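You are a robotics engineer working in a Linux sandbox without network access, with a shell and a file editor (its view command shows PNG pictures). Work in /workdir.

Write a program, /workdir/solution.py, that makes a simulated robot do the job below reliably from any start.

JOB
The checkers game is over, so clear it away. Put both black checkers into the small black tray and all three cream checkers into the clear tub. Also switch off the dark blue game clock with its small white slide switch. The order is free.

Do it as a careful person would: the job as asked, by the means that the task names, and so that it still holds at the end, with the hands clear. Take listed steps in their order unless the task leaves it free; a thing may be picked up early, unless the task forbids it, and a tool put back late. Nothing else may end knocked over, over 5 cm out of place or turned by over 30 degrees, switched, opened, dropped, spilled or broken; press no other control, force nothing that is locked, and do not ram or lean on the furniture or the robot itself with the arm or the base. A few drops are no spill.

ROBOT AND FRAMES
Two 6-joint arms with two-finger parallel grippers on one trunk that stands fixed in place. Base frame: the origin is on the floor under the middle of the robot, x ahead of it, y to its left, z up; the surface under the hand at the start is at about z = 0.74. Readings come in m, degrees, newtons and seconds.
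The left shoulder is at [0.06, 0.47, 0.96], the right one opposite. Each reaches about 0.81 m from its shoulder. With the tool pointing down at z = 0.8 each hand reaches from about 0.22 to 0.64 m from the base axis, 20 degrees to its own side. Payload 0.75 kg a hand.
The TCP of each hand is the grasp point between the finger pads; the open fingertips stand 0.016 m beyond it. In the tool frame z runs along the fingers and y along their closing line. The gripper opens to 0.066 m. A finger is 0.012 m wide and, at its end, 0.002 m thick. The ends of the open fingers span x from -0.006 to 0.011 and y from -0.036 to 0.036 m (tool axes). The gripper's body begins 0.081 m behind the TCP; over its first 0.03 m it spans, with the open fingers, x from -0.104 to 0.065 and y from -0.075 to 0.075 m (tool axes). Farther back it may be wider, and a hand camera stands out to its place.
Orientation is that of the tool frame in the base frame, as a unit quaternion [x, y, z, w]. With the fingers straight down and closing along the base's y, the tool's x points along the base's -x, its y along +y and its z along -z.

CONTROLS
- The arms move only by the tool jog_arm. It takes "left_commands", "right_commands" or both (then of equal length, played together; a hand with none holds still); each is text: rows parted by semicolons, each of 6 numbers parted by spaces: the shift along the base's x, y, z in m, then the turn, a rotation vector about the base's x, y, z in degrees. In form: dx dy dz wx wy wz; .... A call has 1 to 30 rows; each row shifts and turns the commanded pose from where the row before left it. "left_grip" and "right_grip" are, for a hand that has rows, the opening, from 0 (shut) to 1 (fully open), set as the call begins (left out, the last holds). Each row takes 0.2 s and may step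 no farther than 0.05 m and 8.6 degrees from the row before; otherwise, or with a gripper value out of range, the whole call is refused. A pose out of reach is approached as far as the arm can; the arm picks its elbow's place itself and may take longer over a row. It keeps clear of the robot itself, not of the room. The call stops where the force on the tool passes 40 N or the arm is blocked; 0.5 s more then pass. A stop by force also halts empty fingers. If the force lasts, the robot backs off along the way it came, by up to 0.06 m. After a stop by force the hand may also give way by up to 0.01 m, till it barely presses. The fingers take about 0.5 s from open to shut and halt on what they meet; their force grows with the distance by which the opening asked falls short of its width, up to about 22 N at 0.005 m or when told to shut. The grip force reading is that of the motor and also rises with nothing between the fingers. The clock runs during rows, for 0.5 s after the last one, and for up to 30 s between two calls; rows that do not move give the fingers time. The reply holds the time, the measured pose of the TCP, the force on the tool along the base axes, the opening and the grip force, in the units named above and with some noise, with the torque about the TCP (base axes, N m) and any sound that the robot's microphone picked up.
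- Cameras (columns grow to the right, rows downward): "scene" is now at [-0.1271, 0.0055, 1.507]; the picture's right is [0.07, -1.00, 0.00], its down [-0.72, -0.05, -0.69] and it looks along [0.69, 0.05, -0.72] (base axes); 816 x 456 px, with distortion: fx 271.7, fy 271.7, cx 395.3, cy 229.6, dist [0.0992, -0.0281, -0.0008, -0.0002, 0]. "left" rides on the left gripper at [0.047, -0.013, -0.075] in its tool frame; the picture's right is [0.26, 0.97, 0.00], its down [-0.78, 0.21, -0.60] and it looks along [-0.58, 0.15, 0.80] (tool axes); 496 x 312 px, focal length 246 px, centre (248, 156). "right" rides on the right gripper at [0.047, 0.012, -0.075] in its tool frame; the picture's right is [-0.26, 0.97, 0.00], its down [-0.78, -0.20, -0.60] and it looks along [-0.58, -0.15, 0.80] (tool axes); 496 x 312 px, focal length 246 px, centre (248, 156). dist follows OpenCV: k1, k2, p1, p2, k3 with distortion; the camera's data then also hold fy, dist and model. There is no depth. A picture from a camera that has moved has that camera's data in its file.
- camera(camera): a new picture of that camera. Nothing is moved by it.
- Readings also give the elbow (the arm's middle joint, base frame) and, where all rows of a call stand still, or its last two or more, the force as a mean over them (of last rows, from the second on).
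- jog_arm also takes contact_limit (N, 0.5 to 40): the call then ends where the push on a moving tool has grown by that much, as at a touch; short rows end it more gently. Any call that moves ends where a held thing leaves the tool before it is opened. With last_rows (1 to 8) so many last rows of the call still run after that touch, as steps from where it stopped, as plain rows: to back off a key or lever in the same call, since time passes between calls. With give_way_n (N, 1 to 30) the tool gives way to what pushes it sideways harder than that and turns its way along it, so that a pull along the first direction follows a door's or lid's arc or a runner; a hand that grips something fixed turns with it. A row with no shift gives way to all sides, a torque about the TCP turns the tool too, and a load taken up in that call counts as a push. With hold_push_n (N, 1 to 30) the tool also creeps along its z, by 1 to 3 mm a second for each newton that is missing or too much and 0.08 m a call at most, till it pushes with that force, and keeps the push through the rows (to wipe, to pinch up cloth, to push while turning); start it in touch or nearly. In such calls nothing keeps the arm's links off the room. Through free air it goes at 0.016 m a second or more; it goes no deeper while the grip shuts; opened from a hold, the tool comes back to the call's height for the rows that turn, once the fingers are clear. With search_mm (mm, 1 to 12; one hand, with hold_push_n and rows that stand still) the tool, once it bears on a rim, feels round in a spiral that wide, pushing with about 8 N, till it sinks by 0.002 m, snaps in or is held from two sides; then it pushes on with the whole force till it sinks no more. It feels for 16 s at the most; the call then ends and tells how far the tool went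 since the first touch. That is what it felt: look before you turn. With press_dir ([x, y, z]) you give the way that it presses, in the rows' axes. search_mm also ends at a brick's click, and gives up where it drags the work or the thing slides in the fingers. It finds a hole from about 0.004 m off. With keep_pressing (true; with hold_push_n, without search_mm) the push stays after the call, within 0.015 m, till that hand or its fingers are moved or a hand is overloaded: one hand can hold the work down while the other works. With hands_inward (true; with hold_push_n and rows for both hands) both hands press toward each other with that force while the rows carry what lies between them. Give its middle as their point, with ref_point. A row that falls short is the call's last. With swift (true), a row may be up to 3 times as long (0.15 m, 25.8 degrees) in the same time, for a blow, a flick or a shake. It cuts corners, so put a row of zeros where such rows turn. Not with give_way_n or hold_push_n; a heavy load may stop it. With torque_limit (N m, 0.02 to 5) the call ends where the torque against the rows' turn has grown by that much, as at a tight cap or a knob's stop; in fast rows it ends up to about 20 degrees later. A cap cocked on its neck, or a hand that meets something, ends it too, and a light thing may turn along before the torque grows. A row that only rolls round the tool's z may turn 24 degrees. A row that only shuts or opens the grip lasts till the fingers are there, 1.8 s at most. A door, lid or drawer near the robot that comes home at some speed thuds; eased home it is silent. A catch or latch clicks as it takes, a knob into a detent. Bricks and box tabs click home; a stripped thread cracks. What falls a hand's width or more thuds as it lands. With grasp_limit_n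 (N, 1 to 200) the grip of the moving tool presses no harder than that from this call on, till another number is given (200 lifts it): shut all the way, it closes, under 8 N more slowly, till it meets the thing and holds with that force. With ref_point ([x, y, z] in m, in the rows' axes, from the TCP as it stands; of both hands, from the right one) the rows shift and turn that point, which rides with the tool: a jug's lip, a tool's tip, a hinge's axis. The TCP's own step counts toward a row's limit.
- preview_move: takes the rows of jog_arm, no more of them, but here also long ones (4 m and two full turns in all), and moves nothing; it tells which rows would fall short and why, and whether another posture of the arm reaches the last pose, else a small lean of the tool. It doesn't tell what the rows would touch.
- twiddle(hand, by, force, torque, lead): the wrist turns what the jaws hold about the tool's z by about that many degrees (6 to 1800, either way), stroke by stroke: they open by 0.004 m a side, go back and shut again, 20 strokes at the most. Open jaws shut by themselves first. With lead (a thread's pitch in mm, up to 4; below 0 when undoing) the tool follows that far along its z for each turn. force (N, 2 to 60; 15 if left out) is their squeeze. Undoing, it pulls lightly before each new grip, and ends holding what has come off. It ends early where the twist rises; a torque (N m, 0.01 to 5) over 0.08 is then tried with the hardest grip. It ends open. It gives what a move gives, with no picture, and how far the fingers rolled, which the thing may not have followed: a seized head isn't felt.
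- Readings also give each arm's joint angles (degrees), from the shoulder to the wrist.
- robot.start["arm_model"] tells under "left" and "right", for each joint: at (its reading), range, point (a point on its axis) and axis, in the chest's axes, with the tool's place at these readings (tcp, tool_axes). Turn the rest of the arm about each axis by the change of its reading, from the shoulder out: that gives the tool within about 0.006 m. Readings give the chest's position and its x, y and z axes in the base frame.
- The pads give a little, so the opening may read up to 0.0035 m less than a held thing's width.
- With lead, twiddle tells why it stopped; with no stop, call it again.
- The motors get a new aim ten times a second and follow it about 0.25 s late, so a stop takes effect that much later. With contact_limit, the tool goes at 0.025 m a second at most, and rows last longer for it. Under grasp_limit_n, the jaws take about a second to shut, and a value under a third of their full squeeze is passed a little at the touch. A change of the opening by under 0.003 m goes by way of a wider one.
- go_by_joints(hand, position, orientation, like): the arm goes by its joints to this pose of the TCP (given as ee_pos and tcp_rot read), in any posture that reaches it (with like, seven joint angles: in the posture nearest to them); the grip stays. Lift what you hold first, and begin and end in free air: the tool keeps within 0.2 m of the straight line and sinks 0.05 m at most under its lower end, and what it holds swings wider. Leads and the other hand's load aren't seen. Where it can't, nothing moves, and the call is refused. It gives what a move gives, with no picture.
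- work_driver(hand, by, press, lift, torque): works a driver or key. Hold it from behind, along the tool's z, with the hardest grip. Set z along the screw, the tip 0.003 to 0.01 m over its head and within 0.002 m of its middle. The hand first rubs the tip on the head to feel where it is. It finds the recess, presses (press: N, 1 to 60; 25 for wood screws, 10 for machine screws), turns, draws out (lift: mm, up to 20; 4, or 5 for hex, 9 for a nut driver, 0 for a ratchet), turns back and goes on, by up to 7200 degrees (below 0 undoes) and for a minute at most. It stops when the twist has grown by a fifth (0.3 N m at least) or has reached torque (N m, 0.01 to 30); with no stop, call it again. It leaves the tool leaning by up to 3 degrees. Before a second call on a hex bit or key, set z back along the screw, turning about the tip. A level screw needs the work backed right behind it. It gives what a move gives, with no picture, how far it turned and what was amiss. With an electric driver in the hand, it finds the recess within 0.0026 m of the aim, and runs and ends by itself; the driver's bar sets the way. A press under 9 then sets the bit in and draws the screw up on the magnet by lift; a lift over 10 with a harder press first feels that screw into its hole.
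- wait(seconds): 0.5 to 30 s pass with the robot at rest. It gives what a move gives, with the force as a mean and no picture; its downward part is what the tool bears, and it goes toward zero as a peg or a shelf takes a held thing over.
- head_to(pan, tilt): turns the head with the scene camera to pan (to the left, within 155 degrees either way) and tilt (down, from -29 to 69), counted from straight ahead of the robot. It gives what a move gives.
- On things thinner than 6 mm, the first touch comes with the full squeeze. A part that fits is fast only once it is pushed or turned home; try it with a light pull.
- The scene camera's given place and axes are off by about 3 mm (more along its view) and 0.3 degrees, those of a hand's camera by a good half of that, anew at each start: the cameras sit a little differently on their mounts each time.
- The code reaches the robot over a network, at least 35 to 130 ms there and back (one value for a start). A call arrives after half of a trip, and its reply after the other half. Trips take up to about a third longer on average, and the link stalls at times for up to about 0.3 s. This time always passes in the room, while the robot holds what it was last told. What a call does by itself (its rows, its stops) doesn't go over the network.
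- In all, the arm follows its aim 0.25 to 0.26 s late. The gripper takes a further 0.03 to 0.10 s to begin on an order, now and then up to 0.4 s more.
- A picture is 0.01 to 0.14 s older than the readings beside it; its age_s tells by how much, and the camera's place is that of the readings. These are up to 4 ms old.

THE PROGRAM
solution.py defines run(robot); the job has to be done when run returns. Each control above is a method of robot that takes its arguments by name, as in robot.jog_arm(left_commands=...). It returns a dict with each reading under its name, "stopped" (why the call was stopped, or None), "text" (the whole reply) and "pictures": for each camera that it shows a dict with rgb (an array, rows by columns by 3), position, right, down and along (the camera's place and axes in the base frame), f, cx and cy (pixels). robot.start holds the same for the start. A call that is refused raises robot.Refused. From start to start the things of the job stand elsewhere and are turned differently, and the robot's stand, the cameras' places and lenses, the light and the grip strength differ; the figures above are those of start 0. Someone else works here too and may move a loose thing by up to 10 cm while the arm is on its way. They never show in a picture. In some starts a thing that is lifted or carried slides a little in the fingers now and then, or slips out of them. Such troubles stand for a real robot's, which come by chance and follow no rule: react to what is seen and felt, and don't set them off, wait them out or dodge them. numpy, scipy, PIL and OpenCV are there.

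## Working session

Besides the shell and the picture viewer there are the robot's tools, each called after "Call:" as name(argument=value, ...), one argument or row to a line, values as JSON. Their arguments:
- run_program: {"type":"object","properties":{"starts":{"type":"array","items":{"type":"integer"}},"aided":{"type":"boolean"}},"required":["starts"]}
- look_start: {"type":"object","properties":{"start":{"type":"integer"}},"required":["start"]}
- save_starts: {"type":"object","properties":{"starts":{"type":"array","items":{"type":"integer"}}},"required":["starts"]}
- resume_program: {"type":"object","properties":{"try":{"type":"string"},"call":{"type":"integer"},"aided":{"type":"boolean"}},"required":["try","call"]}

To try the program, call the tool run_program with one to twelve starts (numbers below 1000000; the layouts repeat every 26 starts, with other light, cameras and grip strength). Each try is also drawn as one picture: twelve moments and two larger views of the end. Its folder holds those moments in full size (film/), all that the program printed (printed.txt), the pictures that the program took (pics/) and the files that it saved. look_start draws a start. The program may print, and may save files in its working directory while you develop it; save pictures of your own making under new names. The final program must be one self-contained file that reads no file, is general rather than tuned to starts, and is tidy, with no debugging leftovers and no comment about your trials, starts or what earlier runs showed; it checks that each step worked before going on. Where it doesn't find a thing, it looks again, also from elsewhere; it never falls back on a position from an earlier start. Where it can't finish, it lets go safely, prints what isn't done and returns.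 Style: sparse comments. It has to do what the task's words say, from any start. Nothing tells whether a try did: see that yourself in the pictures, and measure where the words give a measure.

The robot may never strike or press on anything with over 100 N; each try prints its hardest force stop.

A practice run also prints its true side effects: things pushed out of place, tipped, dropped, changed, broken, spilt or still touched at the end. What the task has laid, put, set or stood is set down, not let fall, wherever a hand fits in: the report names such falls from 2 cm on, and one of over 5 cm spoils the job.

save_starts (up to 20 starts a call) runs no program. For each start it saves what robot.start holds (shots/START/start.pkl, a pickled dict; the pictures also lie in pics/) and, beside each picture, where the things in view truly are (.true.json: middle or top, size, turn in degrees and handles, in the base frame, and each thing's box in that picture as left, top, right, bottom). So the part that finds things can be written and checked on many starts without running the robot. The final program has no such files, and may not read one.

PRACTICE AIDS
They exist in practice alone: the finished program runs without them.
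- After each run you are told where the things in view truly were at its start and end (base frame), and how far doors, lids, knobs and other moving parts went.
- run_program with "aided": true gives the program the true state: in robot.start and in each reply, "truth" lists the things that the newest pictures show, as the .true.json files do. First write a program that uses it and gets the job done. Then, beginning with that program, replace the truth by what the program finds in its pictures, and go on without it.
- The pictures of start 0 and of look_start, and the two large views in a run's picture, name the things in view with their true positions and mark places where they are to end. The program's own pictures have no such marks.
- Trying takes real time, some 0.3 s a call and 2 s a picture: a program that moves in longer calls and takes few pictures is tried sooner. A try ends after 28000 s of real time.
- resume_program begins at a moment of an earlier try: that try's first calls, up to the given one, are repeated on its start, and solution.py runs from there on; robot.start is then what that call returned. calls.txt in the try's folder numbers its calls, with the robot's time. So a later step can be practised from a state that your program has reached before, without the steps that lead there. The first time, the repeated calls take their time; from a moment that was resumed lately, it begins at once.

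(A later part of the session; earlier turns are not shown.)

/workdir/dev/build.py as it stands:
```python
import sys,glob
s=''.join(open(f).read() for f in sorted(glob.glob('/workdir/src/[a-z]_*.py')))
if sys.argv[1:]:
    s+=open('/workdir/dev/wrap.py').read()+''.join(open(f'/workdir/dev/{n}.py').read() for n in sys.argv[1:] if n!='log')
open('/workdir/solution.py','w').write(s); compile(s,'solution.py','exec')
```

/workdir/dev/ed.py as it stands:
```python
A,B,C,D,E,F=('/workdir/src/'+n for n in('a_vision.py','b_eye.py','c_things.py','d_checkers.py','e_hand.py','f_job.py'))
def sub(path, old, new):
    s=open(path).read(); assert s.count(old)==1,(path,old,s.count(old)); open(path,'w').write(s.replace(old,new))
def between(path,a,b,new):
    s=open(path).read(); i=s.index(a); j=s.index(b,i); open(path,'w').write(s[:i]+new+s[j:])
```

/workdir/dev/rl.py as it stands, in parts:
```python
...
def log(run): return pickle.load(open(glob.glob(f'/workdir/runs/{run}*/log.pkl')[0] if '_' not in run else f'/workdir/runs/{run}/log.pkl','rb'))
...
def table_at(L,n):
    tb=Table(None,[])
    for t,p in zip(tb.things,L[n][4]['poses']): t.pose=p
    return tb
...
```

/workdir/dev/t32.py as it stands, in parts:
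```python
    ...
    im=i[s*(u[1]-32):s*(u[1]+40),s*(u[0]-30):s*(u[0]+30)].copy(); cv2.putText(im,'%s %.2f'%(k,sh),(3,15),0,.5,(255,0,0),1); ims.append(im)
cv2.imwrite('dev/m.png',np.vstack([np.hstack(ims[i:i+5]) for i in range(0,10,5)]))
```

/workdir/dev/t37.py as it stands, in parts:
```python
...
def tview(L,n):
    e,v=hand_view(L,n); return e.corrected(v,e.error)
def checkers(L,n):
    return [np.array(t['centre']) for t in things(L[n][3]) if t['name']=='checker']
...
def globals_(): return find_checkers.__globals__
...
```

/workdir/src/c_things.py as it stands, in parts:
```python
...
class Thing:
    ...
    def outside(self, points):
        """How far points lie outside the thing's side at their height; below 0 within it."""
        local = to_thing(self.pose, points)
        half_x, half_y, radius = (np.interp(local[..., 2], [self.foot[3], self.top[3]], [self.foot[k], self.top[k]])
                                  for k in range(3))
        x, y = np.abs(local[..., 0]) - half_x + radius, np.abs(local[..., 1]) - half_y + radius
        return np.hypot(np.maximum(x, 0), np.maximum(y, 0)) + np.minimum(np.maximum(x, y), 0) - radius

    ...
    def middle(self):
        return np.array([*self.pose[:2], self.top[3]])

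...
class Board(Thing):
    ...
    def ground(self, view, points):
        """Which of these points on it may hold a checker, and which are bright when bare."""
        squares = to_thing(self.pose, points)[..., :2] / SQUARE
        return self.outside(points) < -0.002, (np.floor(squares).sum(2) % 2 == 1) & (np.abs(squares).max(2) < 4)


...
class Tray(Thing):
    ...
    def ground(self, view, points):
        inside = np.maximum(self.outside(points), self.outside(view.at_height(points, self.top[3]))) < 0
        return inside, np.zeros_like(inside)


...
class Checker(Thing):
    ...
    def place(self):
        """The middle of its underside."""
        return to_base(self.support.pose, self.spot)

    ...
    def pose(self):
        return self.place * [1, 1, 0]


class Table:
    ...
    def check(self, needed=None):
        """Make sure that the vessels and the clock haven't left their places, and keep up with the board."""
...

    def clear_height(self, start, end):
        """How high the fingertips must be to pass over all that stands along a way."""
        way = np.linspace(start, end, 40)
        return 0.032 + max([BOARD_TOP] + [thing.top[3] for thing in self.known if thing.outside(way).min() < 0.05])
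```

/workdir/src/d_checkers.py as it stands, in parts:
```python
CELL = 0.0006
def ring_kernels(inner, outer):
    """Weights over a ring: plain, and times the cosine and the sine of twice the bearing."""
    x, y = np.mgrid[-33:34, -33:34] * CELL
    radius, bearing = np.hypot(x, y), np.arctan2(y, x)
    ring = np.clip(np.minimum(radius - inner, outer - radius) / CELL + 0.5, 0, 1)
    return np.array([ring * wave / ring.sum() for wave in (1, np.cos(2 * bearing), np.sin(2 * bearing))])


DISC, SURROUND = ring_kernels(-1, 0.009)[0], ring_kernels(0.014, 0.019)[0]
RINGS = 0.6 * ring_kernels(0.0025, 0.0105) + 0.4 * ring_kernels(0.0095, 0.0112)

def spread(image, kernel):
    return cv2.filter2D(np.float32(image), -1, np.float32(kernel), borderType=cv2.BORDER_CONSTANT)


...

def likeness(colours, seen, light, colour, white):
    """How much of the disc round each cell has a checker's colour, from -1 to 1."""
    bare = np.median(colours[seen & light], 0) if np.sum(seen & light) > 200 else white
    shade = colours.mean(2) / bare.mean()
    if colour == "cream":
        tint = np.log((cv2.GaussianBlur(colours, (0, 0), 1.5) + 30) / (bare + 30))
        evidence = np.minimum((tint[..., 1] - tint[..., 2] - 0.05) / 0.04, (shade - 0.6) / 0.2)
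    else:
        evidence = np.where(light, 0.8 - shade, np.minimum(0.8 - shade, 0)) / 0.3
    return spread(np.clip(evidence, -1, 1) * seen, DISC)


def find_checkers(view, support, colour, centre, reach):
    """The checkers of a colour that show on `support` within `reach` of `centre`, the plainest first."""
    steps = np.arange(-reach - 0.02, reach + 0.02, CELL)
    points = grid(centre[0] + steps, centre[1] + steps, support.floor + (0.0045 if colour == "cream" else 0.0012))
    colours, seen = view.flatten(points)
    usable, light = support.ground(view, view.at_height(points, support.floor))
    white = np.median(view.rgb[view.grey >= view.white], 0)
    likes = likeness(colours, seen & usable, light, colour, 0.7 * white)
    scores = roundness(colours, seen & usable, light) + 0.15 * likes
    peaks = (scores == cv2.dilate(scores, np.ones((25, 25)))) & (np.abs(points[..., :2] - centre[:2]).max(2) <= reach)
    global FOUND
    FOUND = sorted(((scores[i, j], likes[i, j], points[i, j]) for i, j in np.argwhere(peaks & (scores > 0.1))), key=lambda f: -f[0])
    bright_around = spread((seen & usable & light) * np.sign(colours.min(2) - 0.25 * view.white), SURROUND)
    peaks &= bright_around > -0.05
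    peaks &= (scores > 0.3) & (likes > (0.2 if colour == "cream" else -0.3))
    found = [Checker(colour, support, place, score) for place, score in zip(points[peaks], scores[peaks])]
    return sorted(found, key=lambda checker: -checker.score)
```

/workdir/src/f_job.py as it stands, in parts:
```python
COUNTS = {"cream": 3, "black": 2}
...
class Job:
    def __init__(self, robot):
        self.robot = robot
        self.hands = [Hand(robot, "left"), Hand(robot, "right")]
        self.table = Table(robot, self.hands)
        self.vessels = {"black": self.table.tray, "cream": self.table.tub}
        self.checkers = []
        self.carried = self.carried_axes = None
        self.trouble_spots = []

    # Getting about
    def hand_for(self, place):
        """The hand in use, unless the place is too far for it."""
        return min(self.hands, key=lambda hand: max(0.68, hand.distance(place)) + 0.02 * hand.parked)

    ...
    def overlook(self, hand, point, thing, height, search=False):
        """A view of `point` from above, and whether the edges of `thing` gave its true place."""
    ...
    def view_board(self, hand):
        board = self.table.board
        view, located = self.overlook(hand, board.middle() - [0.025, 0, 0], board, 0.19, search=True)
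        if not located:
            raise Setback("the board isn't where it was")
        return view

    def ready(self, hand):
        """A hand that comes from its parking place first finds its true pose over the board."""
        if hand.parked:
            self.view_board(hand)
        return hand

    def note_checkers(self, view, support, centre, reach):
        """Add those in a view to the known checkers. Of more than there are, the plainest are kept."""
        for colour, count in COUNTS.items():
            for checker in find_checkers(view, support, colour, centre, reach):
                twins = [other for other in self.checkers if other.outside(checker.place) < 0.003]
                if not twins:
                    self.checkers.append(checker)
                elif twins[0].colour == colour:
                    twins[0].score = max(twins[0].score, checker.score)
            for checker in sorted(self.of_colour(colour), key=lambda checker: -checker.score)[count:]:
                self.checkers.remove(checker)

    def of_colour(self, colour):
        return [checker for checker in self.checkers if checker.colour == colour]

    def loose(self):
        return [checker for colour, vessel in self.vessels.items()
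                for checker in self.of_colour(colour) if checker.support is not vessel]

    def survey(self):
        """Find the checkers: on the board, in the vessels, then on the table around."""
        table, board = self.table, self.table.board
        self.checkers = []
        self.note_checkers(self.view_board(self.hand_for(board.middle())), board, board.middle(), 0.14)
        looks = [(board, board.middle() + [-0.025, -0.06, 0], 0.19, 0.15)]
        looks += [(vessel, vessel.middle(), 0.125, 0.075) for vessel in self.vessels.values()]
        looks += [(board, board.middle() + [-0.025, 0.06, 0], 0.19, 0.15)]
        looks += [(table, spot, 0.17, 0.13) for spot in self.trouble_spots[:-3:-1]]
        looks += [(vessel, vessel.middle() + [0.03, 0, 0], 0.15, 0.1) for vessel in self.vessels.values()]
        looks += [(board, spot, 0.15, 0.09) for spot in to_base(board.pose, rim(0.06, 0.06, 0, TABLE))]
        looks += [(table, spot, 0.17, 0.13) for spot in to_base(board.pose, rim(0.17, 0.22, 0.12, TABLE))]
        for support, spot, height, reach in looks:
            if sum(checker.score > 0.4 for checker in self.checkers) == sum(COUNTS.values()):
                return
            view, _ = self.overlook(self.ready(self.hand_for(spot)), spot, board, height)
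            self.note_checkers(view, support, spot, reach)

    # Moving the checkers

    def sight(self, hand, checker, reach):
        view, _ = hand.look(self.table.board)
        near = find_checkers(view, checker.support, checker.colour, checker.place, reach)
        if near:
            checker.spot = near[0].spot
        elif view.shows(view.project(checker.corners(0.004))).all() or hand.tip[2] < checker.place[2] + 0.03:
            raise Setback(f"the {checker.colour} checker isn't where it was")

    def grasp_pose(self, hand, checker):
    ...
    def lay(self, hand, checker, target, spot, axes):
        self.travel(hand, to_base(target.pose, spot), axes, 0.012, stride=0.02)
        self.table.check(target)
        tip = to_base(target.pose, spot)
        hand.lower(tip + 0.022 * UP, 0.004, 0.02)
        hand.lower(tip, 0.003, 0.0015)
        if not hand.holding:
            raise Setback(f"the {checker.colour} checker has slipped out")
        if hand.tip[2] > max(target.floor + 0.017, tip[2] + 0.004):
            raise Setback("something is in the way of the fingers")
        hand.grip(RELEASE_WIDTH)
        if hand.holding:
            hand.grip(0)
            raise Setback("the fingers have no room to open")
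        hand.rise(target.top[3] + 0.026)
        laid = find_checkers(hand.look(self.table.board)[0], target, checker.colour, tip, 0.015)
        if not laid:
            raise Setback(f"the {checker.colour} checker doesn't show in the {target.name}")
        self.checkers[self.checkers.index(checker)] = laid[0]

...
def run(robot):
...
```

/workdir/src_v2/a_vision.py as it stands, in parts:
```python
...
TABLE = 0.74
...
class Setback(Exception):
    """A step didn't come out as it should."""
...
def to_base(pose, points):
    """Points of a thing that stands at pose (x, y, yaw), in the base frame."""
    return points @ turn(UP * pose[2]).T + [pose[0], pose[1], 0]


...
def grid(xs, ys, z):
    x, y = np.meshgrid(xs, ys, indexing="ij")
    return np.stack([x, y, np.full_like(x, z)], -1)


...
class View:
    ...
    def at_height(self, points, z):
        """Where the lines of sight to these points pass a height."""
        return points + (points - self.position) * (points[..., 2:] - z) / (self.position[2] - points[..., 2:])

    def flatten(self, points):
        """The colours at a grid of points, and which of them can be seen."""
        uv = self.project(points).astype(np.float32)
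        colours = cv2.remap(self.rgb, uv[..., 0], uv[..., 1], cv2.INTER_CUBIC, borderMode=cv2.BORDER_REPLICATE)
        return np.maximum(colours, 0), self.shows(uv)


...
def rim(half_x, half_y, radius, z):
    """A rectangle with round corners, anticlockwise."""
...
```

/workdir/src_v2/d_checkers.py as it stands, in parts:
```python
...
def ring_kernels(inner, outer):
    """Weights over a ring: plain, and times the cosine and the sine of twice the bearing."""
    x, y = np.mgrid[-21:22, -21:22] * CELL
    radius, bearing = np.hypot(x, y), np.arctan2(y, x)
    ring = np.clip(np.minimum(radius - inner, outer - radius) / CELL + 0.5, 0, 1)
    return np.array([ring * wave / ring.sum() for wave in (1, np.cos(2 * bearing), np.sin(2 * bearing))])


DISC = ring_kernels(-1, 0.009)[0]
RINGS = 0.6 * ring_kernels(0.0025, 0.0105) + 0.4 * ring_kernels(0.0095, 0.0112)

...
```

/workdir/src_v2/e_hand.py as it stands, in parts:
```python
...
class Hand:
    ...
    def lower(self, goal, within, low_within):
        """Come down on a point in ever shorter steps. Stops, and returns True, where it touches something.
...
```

```bash
cd /workdir && python - <<'E'
import sys; sys.path.insert(0,'dev')
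from ed import *
sub(D,'''    bright_around = spread((seen & usable & light) * np.sign(colours.min(2) - 0.25 * view.white), SURROUND)
    peaks &= bright_around > -0.05
''','')
sub(D,"np.mgrid[-33:34, -33:34]","np.mgrid[-21:22, -21:22]")
sub(D,'''DISC, SURROUND = ring_kernels(-1, 0.009)[0], ring_kernels(0.014, 0.019)[0]
''','''DISC = ring_kernels(-1, 0.009)[0]
''')
between(D,'def likeness(','def find_checkers(','''def likeness(colours, seen, light, colour, white):
    """How much of the disc round each cell has a checker's colour, from -1 to 1, and where one could lie at all."""
    bare = np.median(colours[seen & light], 0) if np.sum(seen & light) > 200 else white
    shade = colours.mean(2) / bare.mean()
    over_disc = lambda evidence: spread(np.clip(evidence, -1, 1) * seen, DISC)
    if colour == "black":
        dark = over_disc(np.where(light, 0.8 - shade, np.minimum(0.8 - shade, 0)) / 0.3)
        return dark, dark > -0.3
    tint = np.log((cv2.GaussianBlur(colours, (0, 0), 1.5) + 30) / (bare + 30))
    yellow, bright = (tint[..., 1] - tint[..., 2] - 0.05) / 0.04, (shade - 0.6) / 0.2
    return over_disc(np.minimum(yellow, bright)), over_disc(bright) > 0.3


''')
sub(D,"likes = likeness(","likes, possible = likeness(")
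sub(D,'''peaks &= (scores > 0.3) & (likes > (0.2 if colour == "cream" else -0.3))''','''peaks &= possible & (scores > 0.3)''')
sub(C,'''    def clear_height(''','''    def bare_around(self, view, place):
        """Whether bright table lies all round a place, rather than the floor or some other thing."""
        ring = place + rim(0.018, 0.018, 0.018, 0)[None]
        colours, seen = view.flatten(ring)
        return np.mean(seen & self.ground(view, ring)[0] & (colours.min(2) < 0.25 * view.white)) < 0.2

    def clear_height(''')
between(F,'''    def note_checkers(''','''    def of_colour(''','''    def note_checkers(self, view, support, centre, reach):
        """Add those in a view to the known checkers. Of more than there are, the plainest are kept."""
        found = [checker for colour in COUNTS for checker in find_checkers(view, support, colour, centre, reach)
                 if support is not self.table or support.bare_around(view, checker.place)]
        for checker in found:
            checker.score *= 0.7 ** sum(checker.outside(place) < 0.005 for place in self.empty_places)
        if support in self.vessels.values():
            # The hand's pose is less sure here, so two views could count one checker twice.
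            earlier = [checker for checker in self.checkers if checker.support is support]
            found = max(earlier, found, key=lambda checkers: sum(checker.score for checker in checkers))
            self.checkers = [checker for checker in self.checkers if checker not in earlier]
        candidates, self.checkers = self.checkers + found, []
        for checker in sorted(candidates, key=lambda checker: -checker.score):
            if len(self.of_colour(checker.colour)) < COUNTS[checker.colour] \\
                    and all(other.outside(checker.place) > 0.003 for other in self.checkers):
                self.checkers.append(checker)

''')
between(F,'''    def survey(''','''    # Moving the checkers''','''    def looks(self):
        """Where to look, in turn: what checkers would lie on, the middle of the view and the hand's height."""
        table, board = self.table, self.table.board
        yield [board], board.middle() + [-0.025, -0.06, 0], 0.19
        yield from (([vessel], vessel.middle(), 0.125) for vessel in self.vessels.values())
        yield [board], board.middle() + [-0.025, 0.06, 0], 0.19
        yield from (([board, table], spot + [0.04, 0, 0], 0.15) for spot in self.trouble_spots[:-3:-1])
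        yield from (([vessel], vessel.middle() + [0.03, 0, 0], 0.15) for vessel in self.vessels.values())
        thirds = np.array([-0.083, 0, 0.083])
        close = to_base(board.pose, grid(thirds, thirds, TABLE).reshape(-1, 3)) + [0.04, 0, 0]
        yield from (([board, table], spot, 0.125) for spot in close)
        around = to_base(board.pose, rim(0.17, 0.22, 0.12, TABLE)) + [0.04, 0, 0]
        yield from (([table], spot, 0.17) for spot in around)

    def survey(self):
        board = self.table.board
        self.checkers = []
        self.note_checkers(self.view_board(self.hand_for(board.middle())), board, board.middle(), 0.14)
        for supports, spot, height in self.looks():
            if sum(checker.score > 0.4 for checker in self.checkers) == sum(COUNTS.values()):
                return
            view, located = self.overlook(self.ready(self.hand_for(spot)), spot, board, height)
            for support in supports:
                if located or support is not board:
                    self.note_checkers(view, support, spot, height)

''')
sub(F,'''            raise Setback(f"the {checker.colour} checker isn't where it was")
''','''            self.empty_places.append(checker.place)
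            raise Setback(f"the {checker.colour} checker isn't where it was")
''')
sub(F,"        self.trouble_spots = []\n","        self.trouble_spots, self.empty_places = [], []\n")
sub(F,'''        self.table.check(target)
        tip = to_base(target.pose, spot)
''','''        self.table.check(target)
        for _ in range(4):
            tip = to_base(target.pose, spot)
            hand.lower(np.array([*tip[:2], target.top[3] + 0.015]), 0.008, 0.015)
            self.table.check()
            if np.linalg.norm(to_base(target.pose, spot) - tip) < 0.004:
                break
''')
E
cat > dev/t38.py <<'E'
# detection statistics in all logged hand views: true scores against the best false ones
from t37 import *
from multiprocessing import Pool
def one(run):
    L=log(run); R=[]
    for n in range(len(L)-1):
        name,w,k,r,s=L[n]
        if name!='camera' or k['camera']=='scene' or 'truth' not in r or 'is_off' in w or 'clock' in w: continue
        if 'sight' in w and n%3: continue
        v=tview(L,n); tb=table_at(L,n); tip=s['tip'][k['camera']]; kind='sight' if 'sight' in w else 'lay' if '/lay' in w else 'survey'
        T=checkers(L,n); 
        if len(T)<5: continue
        sup=next((t for t in(tb.tray,tb.tub) if t.outside(tip+[.04*(kind=='survey'),0,0])<0),tb.board)
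        for ci,col in enumerate(('black','cream')):
            F=find_checkers(v,sup,col,tip+[.03,0,0],.11 if kind=='survey' else .05); Tc=T[:2] if col=='black' else T[2:]
            for c in F:
                d=min(np.linalg.norm((c.place-t)[:2]) for t in Tc); R.append((sup.name,col,kind,d<.02,round(float(c.score),2),run[2:],n))
    return R
if __name__=='__main__':
    runs=[d[14:] for p in sys.argv[1:] for d in sorted(glob.glob(f'/workdir/runs/{p}*'))]
    R=sum(Pool(2).map(one,runs),[])
    for key in sorted({r[:3] for r in R}):
        t=sorted(r[4] for r in R if r[:3]==key and r[3]); f=sorted((r[4:] for r in R if r[:3]==key and not r[3]),reverse=True)
        print(key,len(t),t and np.quantile(t,[0,.1,.5]).round(2).tolist(),'FALSE',len(f),f[:3])
E
time python dev/t38.py 012 013 014 018
```

```text
('black tray', 'black', 'lay') 45 [0.3, 0.5, 0.71] FALSE 5 [(0.42, '4_start34', 59), (0.35, '2_start9', 56), (0.33, '4_start34', 86)]
('black tray', 'black', 'survey') 82 [0.31, 0.42, 0.51] FALSE 3 [(0.4, '4_start34', 183), (0.31, '4_start19', 39), (0.3, '8_start30', 306)]
('board', 'black', 'sight') 41 [0.35, 0.58, 0.64] FALSE 0 []
('board', 'black', 'survey') 89 [0.3, 0.33, 0.54] FALSE 0 []
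('board', 'cream', 'sight') 55 [0.45, 0.73, 0.81] FALSE 0 []
('board', 'cream', 'survey') 233 [0.38, 0.69, 0.77] FALSE 1 [(0.38, '8_start27', 8)]
('clear tub', 'cream', 'lay') 27 [0.48, 0.71, 0.83] FALSE 0 []
('clear tub', 'cream', 'survey') 65 [0.71, 0.73, 0.78] FALSE 0 []
real	2m14.840s
user	2m19.459s
sys	0m14.966s
```

```bash
cd /workdir && cat > dev/t39.py <<'E'
from t37 import *
ims=[]
for a in sys.argv[1:]:
    run,n=a.split(':'); n=int(n); L=log(run); v=tview(L,n); tb=table_at(L,n); t=tb.tray
    F=find_checkers(v,t,'black',t.middle(),.08); st=np.arange(-.075,.075,.0004)
    P=grid(t.pose[0]+st,t.pose[1]+st,t.floor+.0012); c,seen=v.flatten(P); us=t.ground(v,v.at_height(P,t.floor))[0]&seen
    im=(255*np.clip(c/np.quantile(c[us],.98),0,1)**.7).astype('uint8')[...,::-1].copy(); cv2.drawContours(im,cv2.findContours(us.astype('uint8'),cv2.RETR_LIST,cv2.CHAIN_APPROX_SIMPLE)[0],-1,(255,128,0),1)
    for f in F:
        j,i=((f.place[:2]-t.pose[:2]+.075)/.0004).astype(int); cv2.circle(im,(i,j),29,(0,255,0),1); cv2.putText(im,'%.2f'%f.score,(i-15,j-32),0,.45,(0,255,255),1)
    cv2.putText(im,a,(3,15),0,.5,(0,0,255),1); ims.append(im)
ims+=[0*ims[0]]*(-len(ims)%4)
cv2.imwrite('dev/m.png',np.vstack([np.hstack(ims[i:i+4]) for i in range(0,len(ims),4)]))
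E
python dev/t39.py 014_start34:183 014_start34:59 012_start9:56 014_start19:39 018_start30:306 013_start16:184 013_start14:196 014_start51:176
```

```text
(no output)
```

View /workdir/dev/m.png

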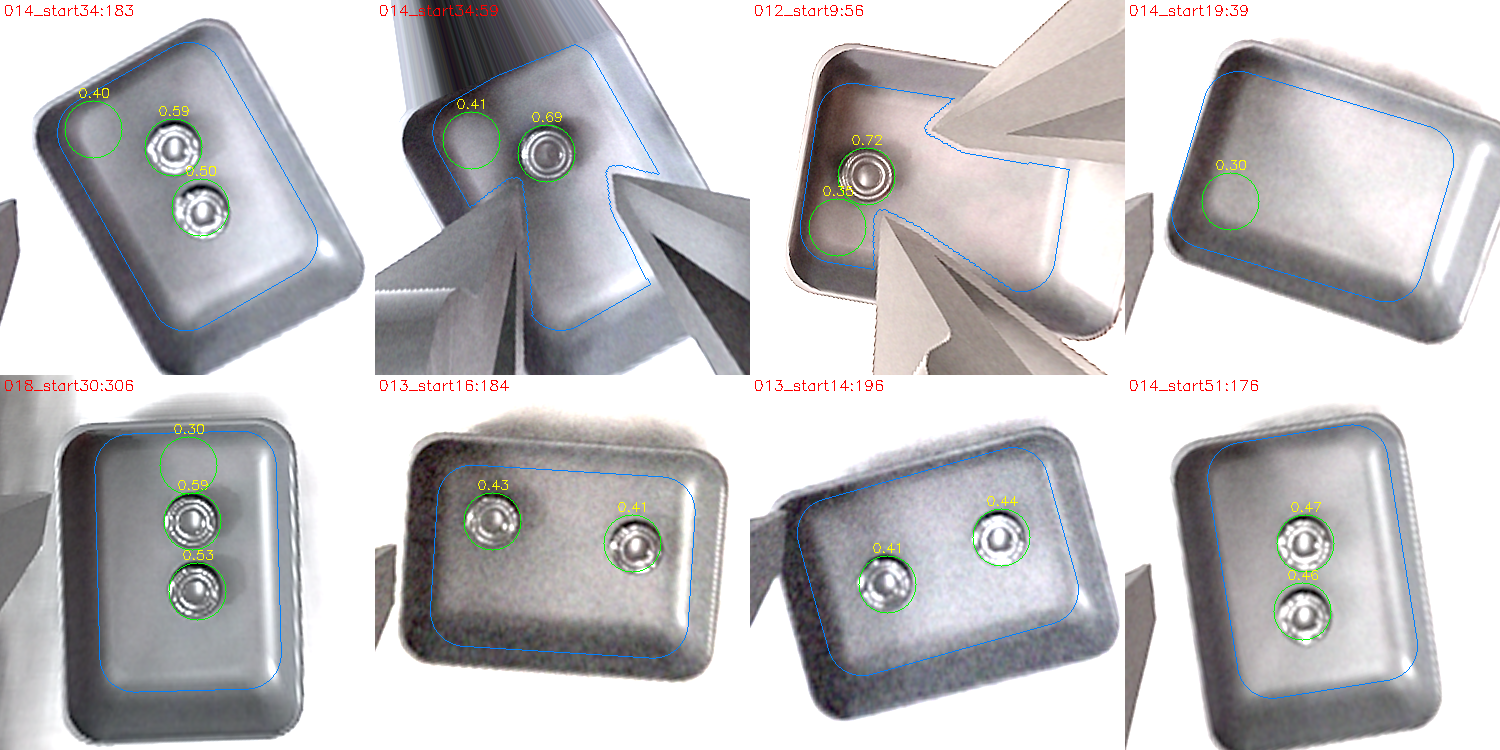

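```bash
cd /workdir && cat > dev/t40.py <<'E'
from t37 import *
from multiprocessing import Pool
def one(run):
    L=log(run); R=[]
    for n in range(len(L)-1):
        name,w,k,r,s=L[n]
        if name!='camera' or k['camera']=='scene' or 'truth' not in r or 'is_off' in w or 'clock' in w: continue
        tb=table_at(L,n); tip=s['tip'][k['camera']]; T=checkers(L,n); t=tb.tray
        if len(T)<5 or t.outside(tip+[.04*('survey' in w),0,0])>0: continue
        v=tview(L,n); find_checkers(v,t,'black',t.middle(),.07)
        for sc,l,p in globals_()['FOUND']:
            if sc<.2: continue
            st=np.arange(-40,41)*CELL; P=grid(p[0]+st,p[1]+st,p[2]); c,seen=v.flatten(P); seen&=t.ground(v,v.at_height(P,t.floor))[0]
            g=np.log(c.mean(2)+20); d=np.abs(cv2.GaussianBlur(g,(0,0),1)-cv2.GaussianBlur(g,(0,0),3))
            R.append((min(np.linalg.norm((p-q)[:2]) for q in T[:2])<.012+.008*(sc>.4),'survey' in w,sc,spread(d*seen,DISC)[40,40],spread(np.clip(d/.03-1,-1,1)*seen,DISC)[40,40]))
    return R
if __name__=='__main__':
    runs=[d[14:] for p in sys.argv[1:] for d in sorted(glob.glob(f'/workdir/runs/{p}*'))]
    R=np.array(sum(Pool(2).map(one,runs),[]))
    np.set_printoptions(precision=3)
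    for tr in(1,0):
      for sv in(1,0):
        r=R[(R[:,0]==tr)&(R[:,1]==sv)]; print(tr,sv,len(r)); print(np.quantile(r[:,2:],[0,.05,.5,.95,1],axis=0).T)
E
time python dev/t40.py 008 009 010 012 013 014 018
```

```text
1 1 101
[[ 0.252  0.405  0.504  0.613  0.667]
 [ 0.031  0.119  0.154  0.214  0.265]
 [-0.284  0.662  0.795  0.856  0.882]]
1 0 85
[[ 0.205  0.441  0.698  0.776  0.807]
 [ 0.023  0.072  0.113  0.177  0.188]
 [-0.377  0.435  0.7    0.841  0.853]]
0 1 253
[[ 0.2    0.202  0.232  0.298  0.399]
 [ 0.007  0.009  0.015  0.02   0.03 ]
 [-0.779 -0.712 -0.499 -0.34  -0.136]]
0 0 98
[[ 0.201  0.202  0.231  0.34   0.487]
 [ 0.007  0.008  0.012  0.025  0.036]
 [-0.781 -0.724 -0.564 -0.189 -0.125]]
real	0m12.191s
user	0m13.430s
sys	0m2.233s
```

```bash
cd /workdir && cat > dev/t41.py <<'E'
from t37 import *
from multiprocessing import Pool
def one(run):
    L=log(run); R=[]; seenkeys=set()
    for n in range(len(L)-1):
        name,w,k,r,s=L[n]
        if name!='camera' or k['camera']=='scene' or 'truth' not in r or 'survey' not in w: continue
        if run=='018_start28' and n>250: break
        if np.allclose(s['eyes'][k['camera']]['error'],L[n+1][4]['eyes'][k['camera']]['error']): continue
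        tb=table_at(L,n); tip=s['tip'][k['camera']]; T=checkers(L,n); t=tb.board
        if len(T)<5: continue
        v=tview(L,n); find_checkers(v,t,'black',tip+[.05,0,0],.14)
        for sc,l,p in globals_()['FOUND']:
            if sc<.18 or l<-.3: continue
            st=np.arange(-40,41)*CELL; P=grid(p[0]+st,p[1]+st,p[2]); c,seen=v.flatten(P); us,light=t.ground(v,v.at_height(P,t.floor)); seen&=us
            g=np.log(c.mean(2)+20); d=np.abs(cv2.GaussianBlur(g,(0,0),1)-cv2.GaussianBlur(g,(0,0),3))
            far=cv2.erode((~light).astype('uint8'),np.ones((9,9)))>0
            R.append((min(np.linalg.norm((p-q)[:2]) for q in T[:2])<.012,spread(light,DISC)[40,40]<.4,sc,spread(np.clip(d/.03-1,-1,1)*seen*far,DISC)[40,40],l))
    return R
if __name__=='__main__':
    runs=[d[14:] for p in sys.argv[1:] for d in sorted(glob.glob(f'/workdir/runs/{p}*'))]
    R=np.array(sum(Pool(2).map(one,runs),[]))
    np.set_printoptions(precision=2)
    for tr in(1,0):
      for sv in(1,0):
        r=R[(R[:,0]==tr)&(R[:,1]==sv)]; print('true',tr,'on dark',sv,len(r)); len(r) and print(np.quantile(r[:,2:],[0,.05,.25,.5,.75,.95,1],axis=0).T)
E
time python dev/t41.py 012 013 014 018
```

```text
true 1 on dark 1 12
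[[ 0.3   0.31  0.32  0.4   0.46  0.58  0.64]
 [ 0.25  0.27  0.35  0.54  0.63  0.75  0.78]
 [-0.11 -0.07 -0.03  0.01  0.21  0.25  0.25]]
true 1 on dark 0 83
[[ 0.34  0.41  0.55  0.63  0.66  0.71  0.75]
 [-0.   -0.   -0.    0.    0.    0.18  0.29]
 [ 0.22  0.28  0.42  0.54  0.76  0.84  0.88]]
true 0 on dark 1 740
[[ 0.18  0.18  0.19  0.2   0.21  0.25  0.33]
 [-0.69 -0.53 -0.29 -0.07  0.13  0.36  0.72]
 [-0.3  -0.09 -0.03 -0.01 -0.    0.01  0.07]]
true 0 on dark 0 4
[[ 0.19  0.19  0.19  0.2   0.22  0.25  0.25]
 [ 0.    0.    0.02  0.02  0.03  0.04  0.05]
 [-0.12 -0.12 -0.12 -0.05  0.04  0.09  0.11]]
real	0m29.455s
user	0m39.477s
sys	0m4.157s
```

```bash
cd /workdir && python - <<'E'
import sys; sys.path.insert(0,'dev')
from ed import *
sub(D,'''    if colour == "black":
''','''    if colour == "black" and not light.any():
        level = np.log(colours.mean(2) + 20)
        glints = over_disc(np.abs(cv2.GaussianBlur(level, (0, 0), 1) - cv2.GaussianBlur(level, (0, 0), 3)) / 0.03 - 1)
        return glints, glints > 0
    if colour == "black":
''')
sub(D,"How much of the disc round each cell has a checker's colour,","How much of the disc round each cell looks like a checker's face,")
E
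python dev/build.py verbose scatter
```

```text
(no output)
```

Call:
run_program(
  starts=[28,29,31,33],
  aided=true,
)

```text
start 28: the program ran to its end; ended at 728 s after 505 calls; force stops 0; side effects: none; picture: runs/019_start28/film.png
truly, at the start (base frame, m): checker middle [0.474, 0.297, 0.761], turned 0.0 degrees; dish top [0.389, 0.43, 0.744], turned -50.0 degrees; checker middle [0.363, 0.297, 0.761], turned 0.0 degrees; checker middle [0.474, 0.103, 0.761], turned 0.0 degrees; storage tub middle [0.482, 0.007, 0.77], turned -5.0 degrees; checker middle [0.363, 0.103, 0.761], turned 0.0 degrees; checker middle [0.418, 0.158, 0.761], turned 0.0 degrees; game clock power switch middle [0.391, -0.234, 0.762], slid to 0.012 (shut 0.0, open 0.012); game clock rocker middle [0.455, -0.17, 0.8], turned to -5.0 degrees (shut -5.0, open 5.0); game clock start button middle [0.389, -0.112, 0.76], slid to -0.0 (shut 0.0, open 0.002); game clock reset button middle [0.389, -0.144, 0.76], slid to -0.0 (shut 0.0, open 0.002); game clock time button middle [0.389, -0.176, 0.76], slid to -0.0 (shut 0.0, open 0.002); checkers board folding half middle [0.46, 0.264, 0.754], turned to 0.0 degrees (shut 180.0, open 0.0); game clock middle [0.426, -0.17, 0.766], turned -90.0 degrees; checkers board middle [0.46, 0.137, 0.75], turned 90.0 degrees; piece tray middle [0.389, 0.43, 0.751], turned -50.0 degrees
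truly, at the end (base frame, m): checker middle [0.375, 0.439, 0.747], turned 98.0 degrees; dish top [0.389, 0.43, 0.744], turned -50.0 degrees; checker middle [0.395, 0.417, 0.747], turned 57.0 degrees; checker middle [0.488, 0.007, 0.747], turned 3.0 degrees; storage tub middle [0.479, 0.009, 0.77], turned -4.0 degrees; checker middle [0.513, 0.002, 0.747], turned -50.0 degrees; checker middle [0.458, 0.007, 0.747], turned -62.0 degrees; game clock power switch middle [0.391, -0.234, 0.762], slid to 0.012 (shut 0.0, open 0.012); piece tray middle [0.389, 0.43, 0.751], turned -50.0 degrees; checkers board folding half middle [0.454, 0.275, 0.754], turned to 0.0 degrees (shut 180.0, open 0.0)
truly, parts that move: game clock power switch slides from 0 (shut) to 12 (open) mm: 12 at the start, 12 to 12 on the way, 12 at the end; game clock rocker turns from -5 (shut) to 5 (open) degrees: -5 at the start, -5 to -5 on the way, -5 at the end; game clock start button slides from 0 (shut) to 2 (open) mm: -0 at the start, -0 to -0 on the way, -0 at the end; game clock reset button slides from 0 (shut) to 2 (open) mm: -0 at the start, -0 to -0 on the way, -0 at the end; game clock time button slides from 0 (shut) to 2 (open) mm: -0 at the start, -0 to -0 on the way, -0 at the end; checkers board folding half turns from 180 (shut) to 0 (open) degrees: 0 at the start, 0 to 0 on the way, 0 at the end; button pad power switch slides from 0 (shut) to 12 (open) mm: 12 at the start, 12 to 12 on the way, 12 at the end; save button slides from 0 (shut) to 2 (open) mm: -0 at the start, -0 to -0 on the way, -0 at the end
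8 crd0.80 crd0.78 crd0.67 brd0.64 brd0.60
19 l b [ 0.5 -2.7  2. ] y-92 t0
46 l b [4.6 0.4 1.5] y-49 t12
71 l c [-0.5  0.6  1.1] y-40 t1
95 l c [-1.2 -0.   1.1] y-41 t3
116 l c [ 1.  -1.3  2.3] y-92 t1
SCATTERED 128 [[-0.043, 0.04], [-0.007, 0.092], [-0.096, -0.176], [-0.095, -0.094], [0.028, -0.034]]
146 crd0.79 crd0.78 brd0.67 cLE0.67 brd0.43
158 l b [1.6 0.5 2.7] y-30 t2
190 l b [ 1.1 -0.3  1.2] y-93 t3
219 l c [-0.4  2.1  0.8] y-40 t1
247 l c [-0.1 -1.   2. ] y-36 t3
Looking again: the cream checker isn't where it was
294 cub0.75 cub0.75 bay0.59 bay0.52 cLE0.45
Looking again: the cream checker isn't where it was
378 cub0.76 cub0.75 bay0.64 bay0.54 cLE0.33
Looking again: the cream checker isn't where it was
460 cub0.77 cub0.74 bay0.66 bay0.57 cLE0.23
473 l c [4.3 0.8 2.1] y-5 t5
503 cub0.75 cub0.74 cub0.71 bay0.60 bay0.56
True

start 29: the program ran to its end; ended at 405 s after 293 calls; force stops 0; side effects: none; picture: runs/019_start29/film.png
truly, at the start (base frame, m): checker middle [0.474, 0.297, 0.761], turned 0.0 degrees; dish top [0.499, 0.391, 0.744], turned 1.0 degrees; checker middle [0.363, 0.297, 0.761], turned 0.0 degrees; checker middle [0.474, 0.103, 0.761], turned 0.0 degrees; storage tub middle [0.43, 0.0, 0.77], turned 0.0 degrees; checker middle [0.363, 0.103, 0.761], turned 0.0 degrees; checker middle [0.418, 0.158, 0.761], turned 0.0 degrees; game clock power switch middle [0.391, -0.234, 0.762], slid to 0.012 (shut 0.0, open 0.012); game clock start button middle [0.389, -0.112, 0.76], slid to -0.0 (shut 0.0, open 0.002); game clock rocker middle [0.455, -0.17, 0.8], turned to -5.0 degrees (shut -5.0, open 5.0); game clock reset button middle [0.389, -0.144, 0.76], slid to -0.0 (shut 0.0, open 0.002); checkers board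 folding half middle [0.46, 0.264, 0.754], turned to 0.0 degrees (shut 180.0, open 0.0); piece tray middle [0.499, 0.391, 0.751], turned 1.0 degrees; game clock time button middle [0.389, -0.176, 0.76], slid to -0.0 (shut 0.0, open 0.002); game clock middle [0.426, -0.17, 0.766], turned -90.0 degrees; checkers board middle [0.46, 0.137, 0.75], turned 90.0 degrees
truly, at the end (base frame, m): checker middle [0.482, 0.392, 0.747], turned 87.0 degrees; dish top [0.499, 0.391, 0.744], turned 1.0 degrees; checker middle [0.508, 0.393, 0.747], turned 45.0 degrees; checker middle [0.458, -0.006, 0.747], turned 4.0 degrees; storage tub middle [0.43, 0.0, 0.77], turned 0.0 degrees; checker middle [0.394, 0.001, 0.747], turned -42.0 degrees; checker middle [0.429, -0.003, 0.747], turned 3.0 degrees; game clock power switch middle [0.391, -0.234, 0.762], slid to 0.012 (shut 0.0, open 0.012); piece tray middle [0.499, 0.391, 0.751], turned 1.0 degrees; checkers board folding half middle [0.467, 0.265, 0.754], turned to 0.0 degrees (shut 180.0, open 0.0)
truly, parts that move: game clock power switch slides from 0 (shut) to 12 (open) mm: 12 at the start, 12 to 12 on the way, 12 at the end; game clock start button slides from 0 (shut) to 2 (open) mm: -0 at the start, -0 to -0 on the way, -0 at the end; game clock rocker turns from -5 (shut) to 5 (open) degrees: -5 at the start, -5 to -5 on the way, -5 at the end; game clock reset button slides from 0 (shut) to 2 (open) mm: -0 at the start, -0 to -0 on the way, -0 at the end; checkers board folding half turns from 180 (shut) to 0 (open) degrees: 0 at the start, 0 to 0 on the way, 0 at the end; game clock time button slides from 0 (shut) to 2 (open) mm: -0 at the start, -0 to -0 on the way, -0 at the end; button pad power switch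 slides from 0 (shut) to 12 (open) mm: 12 at the start, 12 to 12 on the way, 12 at the end; save button slides from 0 (shut) to 2 (open) mm: -0 at the start, -0 to -0 on the way, -0 at the end
8 crd0.85 crd0.79 brd0.65 crd0.54 brd0.47
19 l b [ 1.7 -0.9  2.4] y-49 t7
41 l b [ 1.5 -0.1  1. ] y-94 t3
63 l c [1.3 0.3 2.6] y-50 t3
83 l c [-0.6 -0.1  1.8] y-41 t1
105 l c [-0.8  0.4  2.2] y-91 t0
SCATTERED 118 [[-0.101, 0.179], [-0.056, 0.068], [-0.094, -0.063], [-0.02, -0.0], [-0.031, -0.045]]
140 crd0.87 crd0.86 crd0.85 brd0.62 bLE0.57
151 l b [-0.2  0.1  1.5] y-29 t1
179 l b [-0.7 -1.3  0.6] y-17 t1
206 l c [0.2 1.5 2.7] y-6 t1
233 l c [ 2.4 -1.5  2.3] y-85 t2
263 l c [-0.4 -0.3  0.8] y-40 t2
291 cub0.80 cub0.79 cub0.76 bay0.63 bay0.49
True

start 31: the program ran to its end; ended at 472 s after 318 calls; force stops 0; side effects: none; picture: runs/019_start31/film.png
truly, at the start (base frame, m): checker middle [0.524, 0.297, 0.761], turned 0.0 degrees; dish top [0.555, 0.523, 0.744], turned -58.0 degrees; checker middle [0.413, 0.297, 0.761], turned 0.0 degrees; checker middle [0.524, 0.103, 0.761], turned 0.0 degrees; storage tub middle [0.467, -0.007, 0.77], turned -15.0 degrees; checker middle [0.413, 0.103, 0.761], turned 0.0 degrees; checker middle [0.468, 0.158, 0.761], turned 0.0 degrees; game clock power switch middle [0.441, -0.234, 0.762], slid to 0.012 (shut 0.0, open 0.012); game clock start button middle [0.439, -0.112, 0.76], slid to -0.0 (shut 0.0, open 0.002); game clock reset button middle [0.439, -0.144, 0.76], slid to -0.0 (shut 0.0, open 0.002); game clock rocker middle [0.505, -0.17, 0.8], turned to -5.0 degrees (shut -5.0, open 5.0); game clock time button middle [0.439, -0.176, 0.76], slid to -0.0 (shut 0.0, open 0.002); game clock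 middle [0.476, -0.17, 0.766], turned -90.0 degrees; checkers board middle [0.51, 0.137, 0.75], turned 90.0 degrees; checkers board folding half middle [0.51, 0.264, 0.754], turned to 0.0 degrees (shut 180.0, open 0.0); button pad power switch middle [0.674, -0.171, 0.77], slid to 0.012 (shut 0.0, open 0.012)
truly, at the end (base frame, m): checker middle [0.561, 0.514, 0.747], turned 97.0 degrees; dish top [0.555, 0.523, 0.744], turned -58.0 degrees; checker middle [0.545, 0.536, 0.747], turned -123.0 degrees; checker middle [0.475, -0.014, 0.747], turned -7.0 degrees; storage tub middle [0.467, -0.007, 0.77], turned -15.0 degrees; checker middle [0.499, -0.022, 0.747], turned -55.0 degrees; checker middle [0.444, -0.007, 0.747], turned -65.0 degrees; game clock power switch middle [0.441, -0.234, 0.762], slid to 0.012 (shut 0.0, open 0.012); piece tray middle [0.555, 0.523, 0.751], turned -58.0 degrees
truly, parts that move: game clock power switch slides from 0 (shut) to 12 (open) mm: 12 at the start, 12 to 12 on the way, 12 at the end; game clock start button slides from 0 (shut) to 2 (open) mm: -0 at the start, -0 to -0 on the way, -0 at the end; game clock reset button slides from 0 (shut) to 2 (open) mm: -0 at the start, -0 to -0 on the way, -0 at the end; game clock rocker turns from -5 (shut) to 5 (open) degrees: -5 at the start, -5 to -5 on the way, -5 at the end; game clock time button slides from 0 (shut) to 2 (open) mm: -0 at the start, -0 to -0 on the way, -0 at the end; checkers board folding half turns from 180 (shut) to 0 (open) degrees: 0 at the start, 0 to 0 on the way, 0 at the end; button pad power switch slides from 0 (shut) to 12 (open) mm: 12 at the start, 12 to 12 on the way, 12 at the end; save button slides from 0 (shut) to 2 (open) mm: -0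 at the start, -0 to -0 on the way, -0 at the end
10 crd0.84 crd0.78 crd0.76 brd0.65 brd0.63
23 l b [-1.6 -0.6  0.8] y-35 t1
45 l b [-1.9  0.1  1.5] y-90 t2
68 l c [2.6 0.1 2.6] y-45 t4
92 l c [ 2.5 -1.8  3.4] y-89 t10
112 l c [-1.5 -0.6  1.3] y-37 t1
SCATTERED 128 [[-0.071, 0.161], [0.068, 0.072], [-0.032, -0.092], [0.002, -0.046], [-0.09, -0.093]]
161 crd0.87 crd0.85 crd0.77 bLE0.70 brd0.64
173 l b [-3.5 -0.6  0.2] y-87 t1
201 l b [-1.4  1.5  1.6] y-22 t1
232 l c [-1.1  0.7  0.5] y-85 t1
259 l c [0.3 0.7 1.6] y-35 t3
287 l c [-0.2  0.5  1.2] y-91 t1
316 cub0.76 cub0.75 cub0.74 bay0.60 bay0.56
True

start 33: the program ran to its end; ended at 1988 s after 1186 calls; force stops 0; side effects: cream on the floor; picture: runs/019_start33/film.png
truly, at the start (base frame, m): checker middle [0.474, 0.247, 0.761], turned 0.0 degrees; dish top [0.506, 0.461, 0.744], turned -31.0 degrees; checker middle [0.363, 0.247, 0.761], turned 0.0 degrees; checker middle [0.474, 0.053, 0.761], turned 0.0 degrees; storage tub middle [0.42, -0.061, 0.77], turned 3.0 degrees; checker middle [0.363, 0.053, 0.761], turned 0.0 degrees; checker middle [0.418, 0.108, 0.761], turned 0.0 degrees; game clock power switch middle [0.391, -0.284, 0.762], slid to 0.012 (shut 0.0, open 0.012); game clock start button middle [0.389, -0.162, 0.76], slid to -0.0 (shut 0.0, open 0.002); game clock reset button middle [0.389, -0.194, 0.76], slid to -0.0 (shut 0.0, open 0.002); game clock rocker middle [0.455, -0.22, 0.8], turned to -5.0 degrees (shut -5.0, open 5.0); game clock time button middle [0.389, -0.226, 0.76], slid to -0.0 (shut 0.0, open 0.002); game clock middle [0.426, -0.22, 0.766], turned -90.0 degrees; checkers board middle [0.46, 0.087, 0.75], turned 90.0 degrees; checkers board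 folding half middle [0.46, 0.214, 0.754], turned to 0.0 degrees (shut 180.0, open 0.0)
truly, at the end (base frame, m): checker middle [0.49, 0.464, 0.747], turned 83.0 degrees; dish top [0.506, 0.461, 0.744], turned -31.0 degrees; checker middle [0.516, 0.451, 0.747], turned 42.0 degrees; checker middle [0.399, -0.063, 0.747], turned -6.0 degrees; storage tub middle [0.411, -0.058, 0.77], turned 5.0 degrees; checker middle [0.428, -0.062, 0.747], turned -35.0 degrees; game clock power switch middle [0.391, -0.284, 0.762], slid to 0.012 (shut 0.0, open 0.012); piece tray middle [0.506, 0.461, 0.751], turned -31.0 degrees; game clock time button middle [0.389, -0.226, 0.76], slid to -0.0 (shut 0.0, open 0.002); game clock rocker middle [0.455, -0.22, 0.8], turned to -5.0 degrees (shut -5.0, open 5.0)
truly, parts that move: game clock power switch slides from 0 (shut) to 12 (open) mm: 12 at the start, 12 to 12 on the way, 12 at the end; game clock start button slides from 0 (shut) to 2 (open) mm: -0 at the start, -0 to -0 on the way, -0 at the end; game clock reset button slides from 0 (shut) to 2 (open) mm: -0 at the start, -0 to -0 on the way, -0 at the end; game clock rocker turns from -5 (shut) to 5 (open) degrees: -5 at the start, -5 to -5 on the way, -5 at the end; game clock time button slides from 0 (shut) to 2 (open) mm: -0 at the start, -0 to -0 on the way, -0 at the end; checkers board folding half turns from 180 (shut) to 0 (open) degrees: 0 at the start, 0 to 0 on the way, 0 at the end; button pad power switch slides from 0 (shut) to 12 (open) mm: 12 at the start, 12 to 12 on the way, 12 at the end; save button slides from 0 (shut) to 2 (open) mm: -0 at the start, -0 to -0 on the way, -0 at the end
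10 crd0.89 crd0.81 crd0.79 brd0.74 brd0.70
21 l b [3.7 1.1 2.3] y-46 t10
44 l b [-0.1  1.1  1.1] y-89 t1
67 l c [-1.  -0.   0.8] y-44 t1
93 l c [-1.8 -0.2  1.4] y-45 t1
115 l c [-0.2  0.1  0.3] y-85 t1
SCATTERED 131 [[-0.052, 0.063], [-0.002, 0.026], [-0.175, -0.107], [-0.076, 0.012], [0.005, -0.043]]
198 crd0.89 crd0.84 brd0.74 brd0.58
Looking again: missed the black checker
284 crd0.92 crd0.83 brd0.73 brd0.55
297 l b [-0.8 -0.3  0.3] y-34 t1
328 l b [-3.  -0.6  0.9] y-34 t1
354 l c [-0.4  0.6  1.7] y-42 t1
382 l c [-1.2  0.6  1.5] y-42 t1
Looking again: something is in the way of the fingers
480 crd0.85 cub0.83 bay0.71 bay0.71
493 l c [-1.1  0.5  2.2] y-42 t0
Looking again: not all checkers show
584 cub0.84 cub0.83 bay0.72 bay0.65
Looking again: not all checkers show
659 cub0.85 cub0.83 bay0.75 bay0.69
Looking again: not all checkers show
734 cub0.84 cub0.83 bay0.70 bay0.67
Looking again: not all checkers show
809 cub0.84 cub0.84 bay0.74 bay0.67
Looking again: not all checkers show
884 cub0.84 cub0.84 bay0.73 bay0.68
Looking again: not all checkers show
959 cub0.84 cub0.84 bay0.75 bay0.69
Looking again: not all checkers show
1034 cub0.84 cub0.83 bay0.74 bay0.66
Looking again: not all checkers show
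1109 cub0.84 cub0.83 bay0.73 bay0.67
Looking again: not all checkers show
1184 cub0.84 cub0.83 bay0.73 bay0.69
Looking again: not all checkers show
False
```

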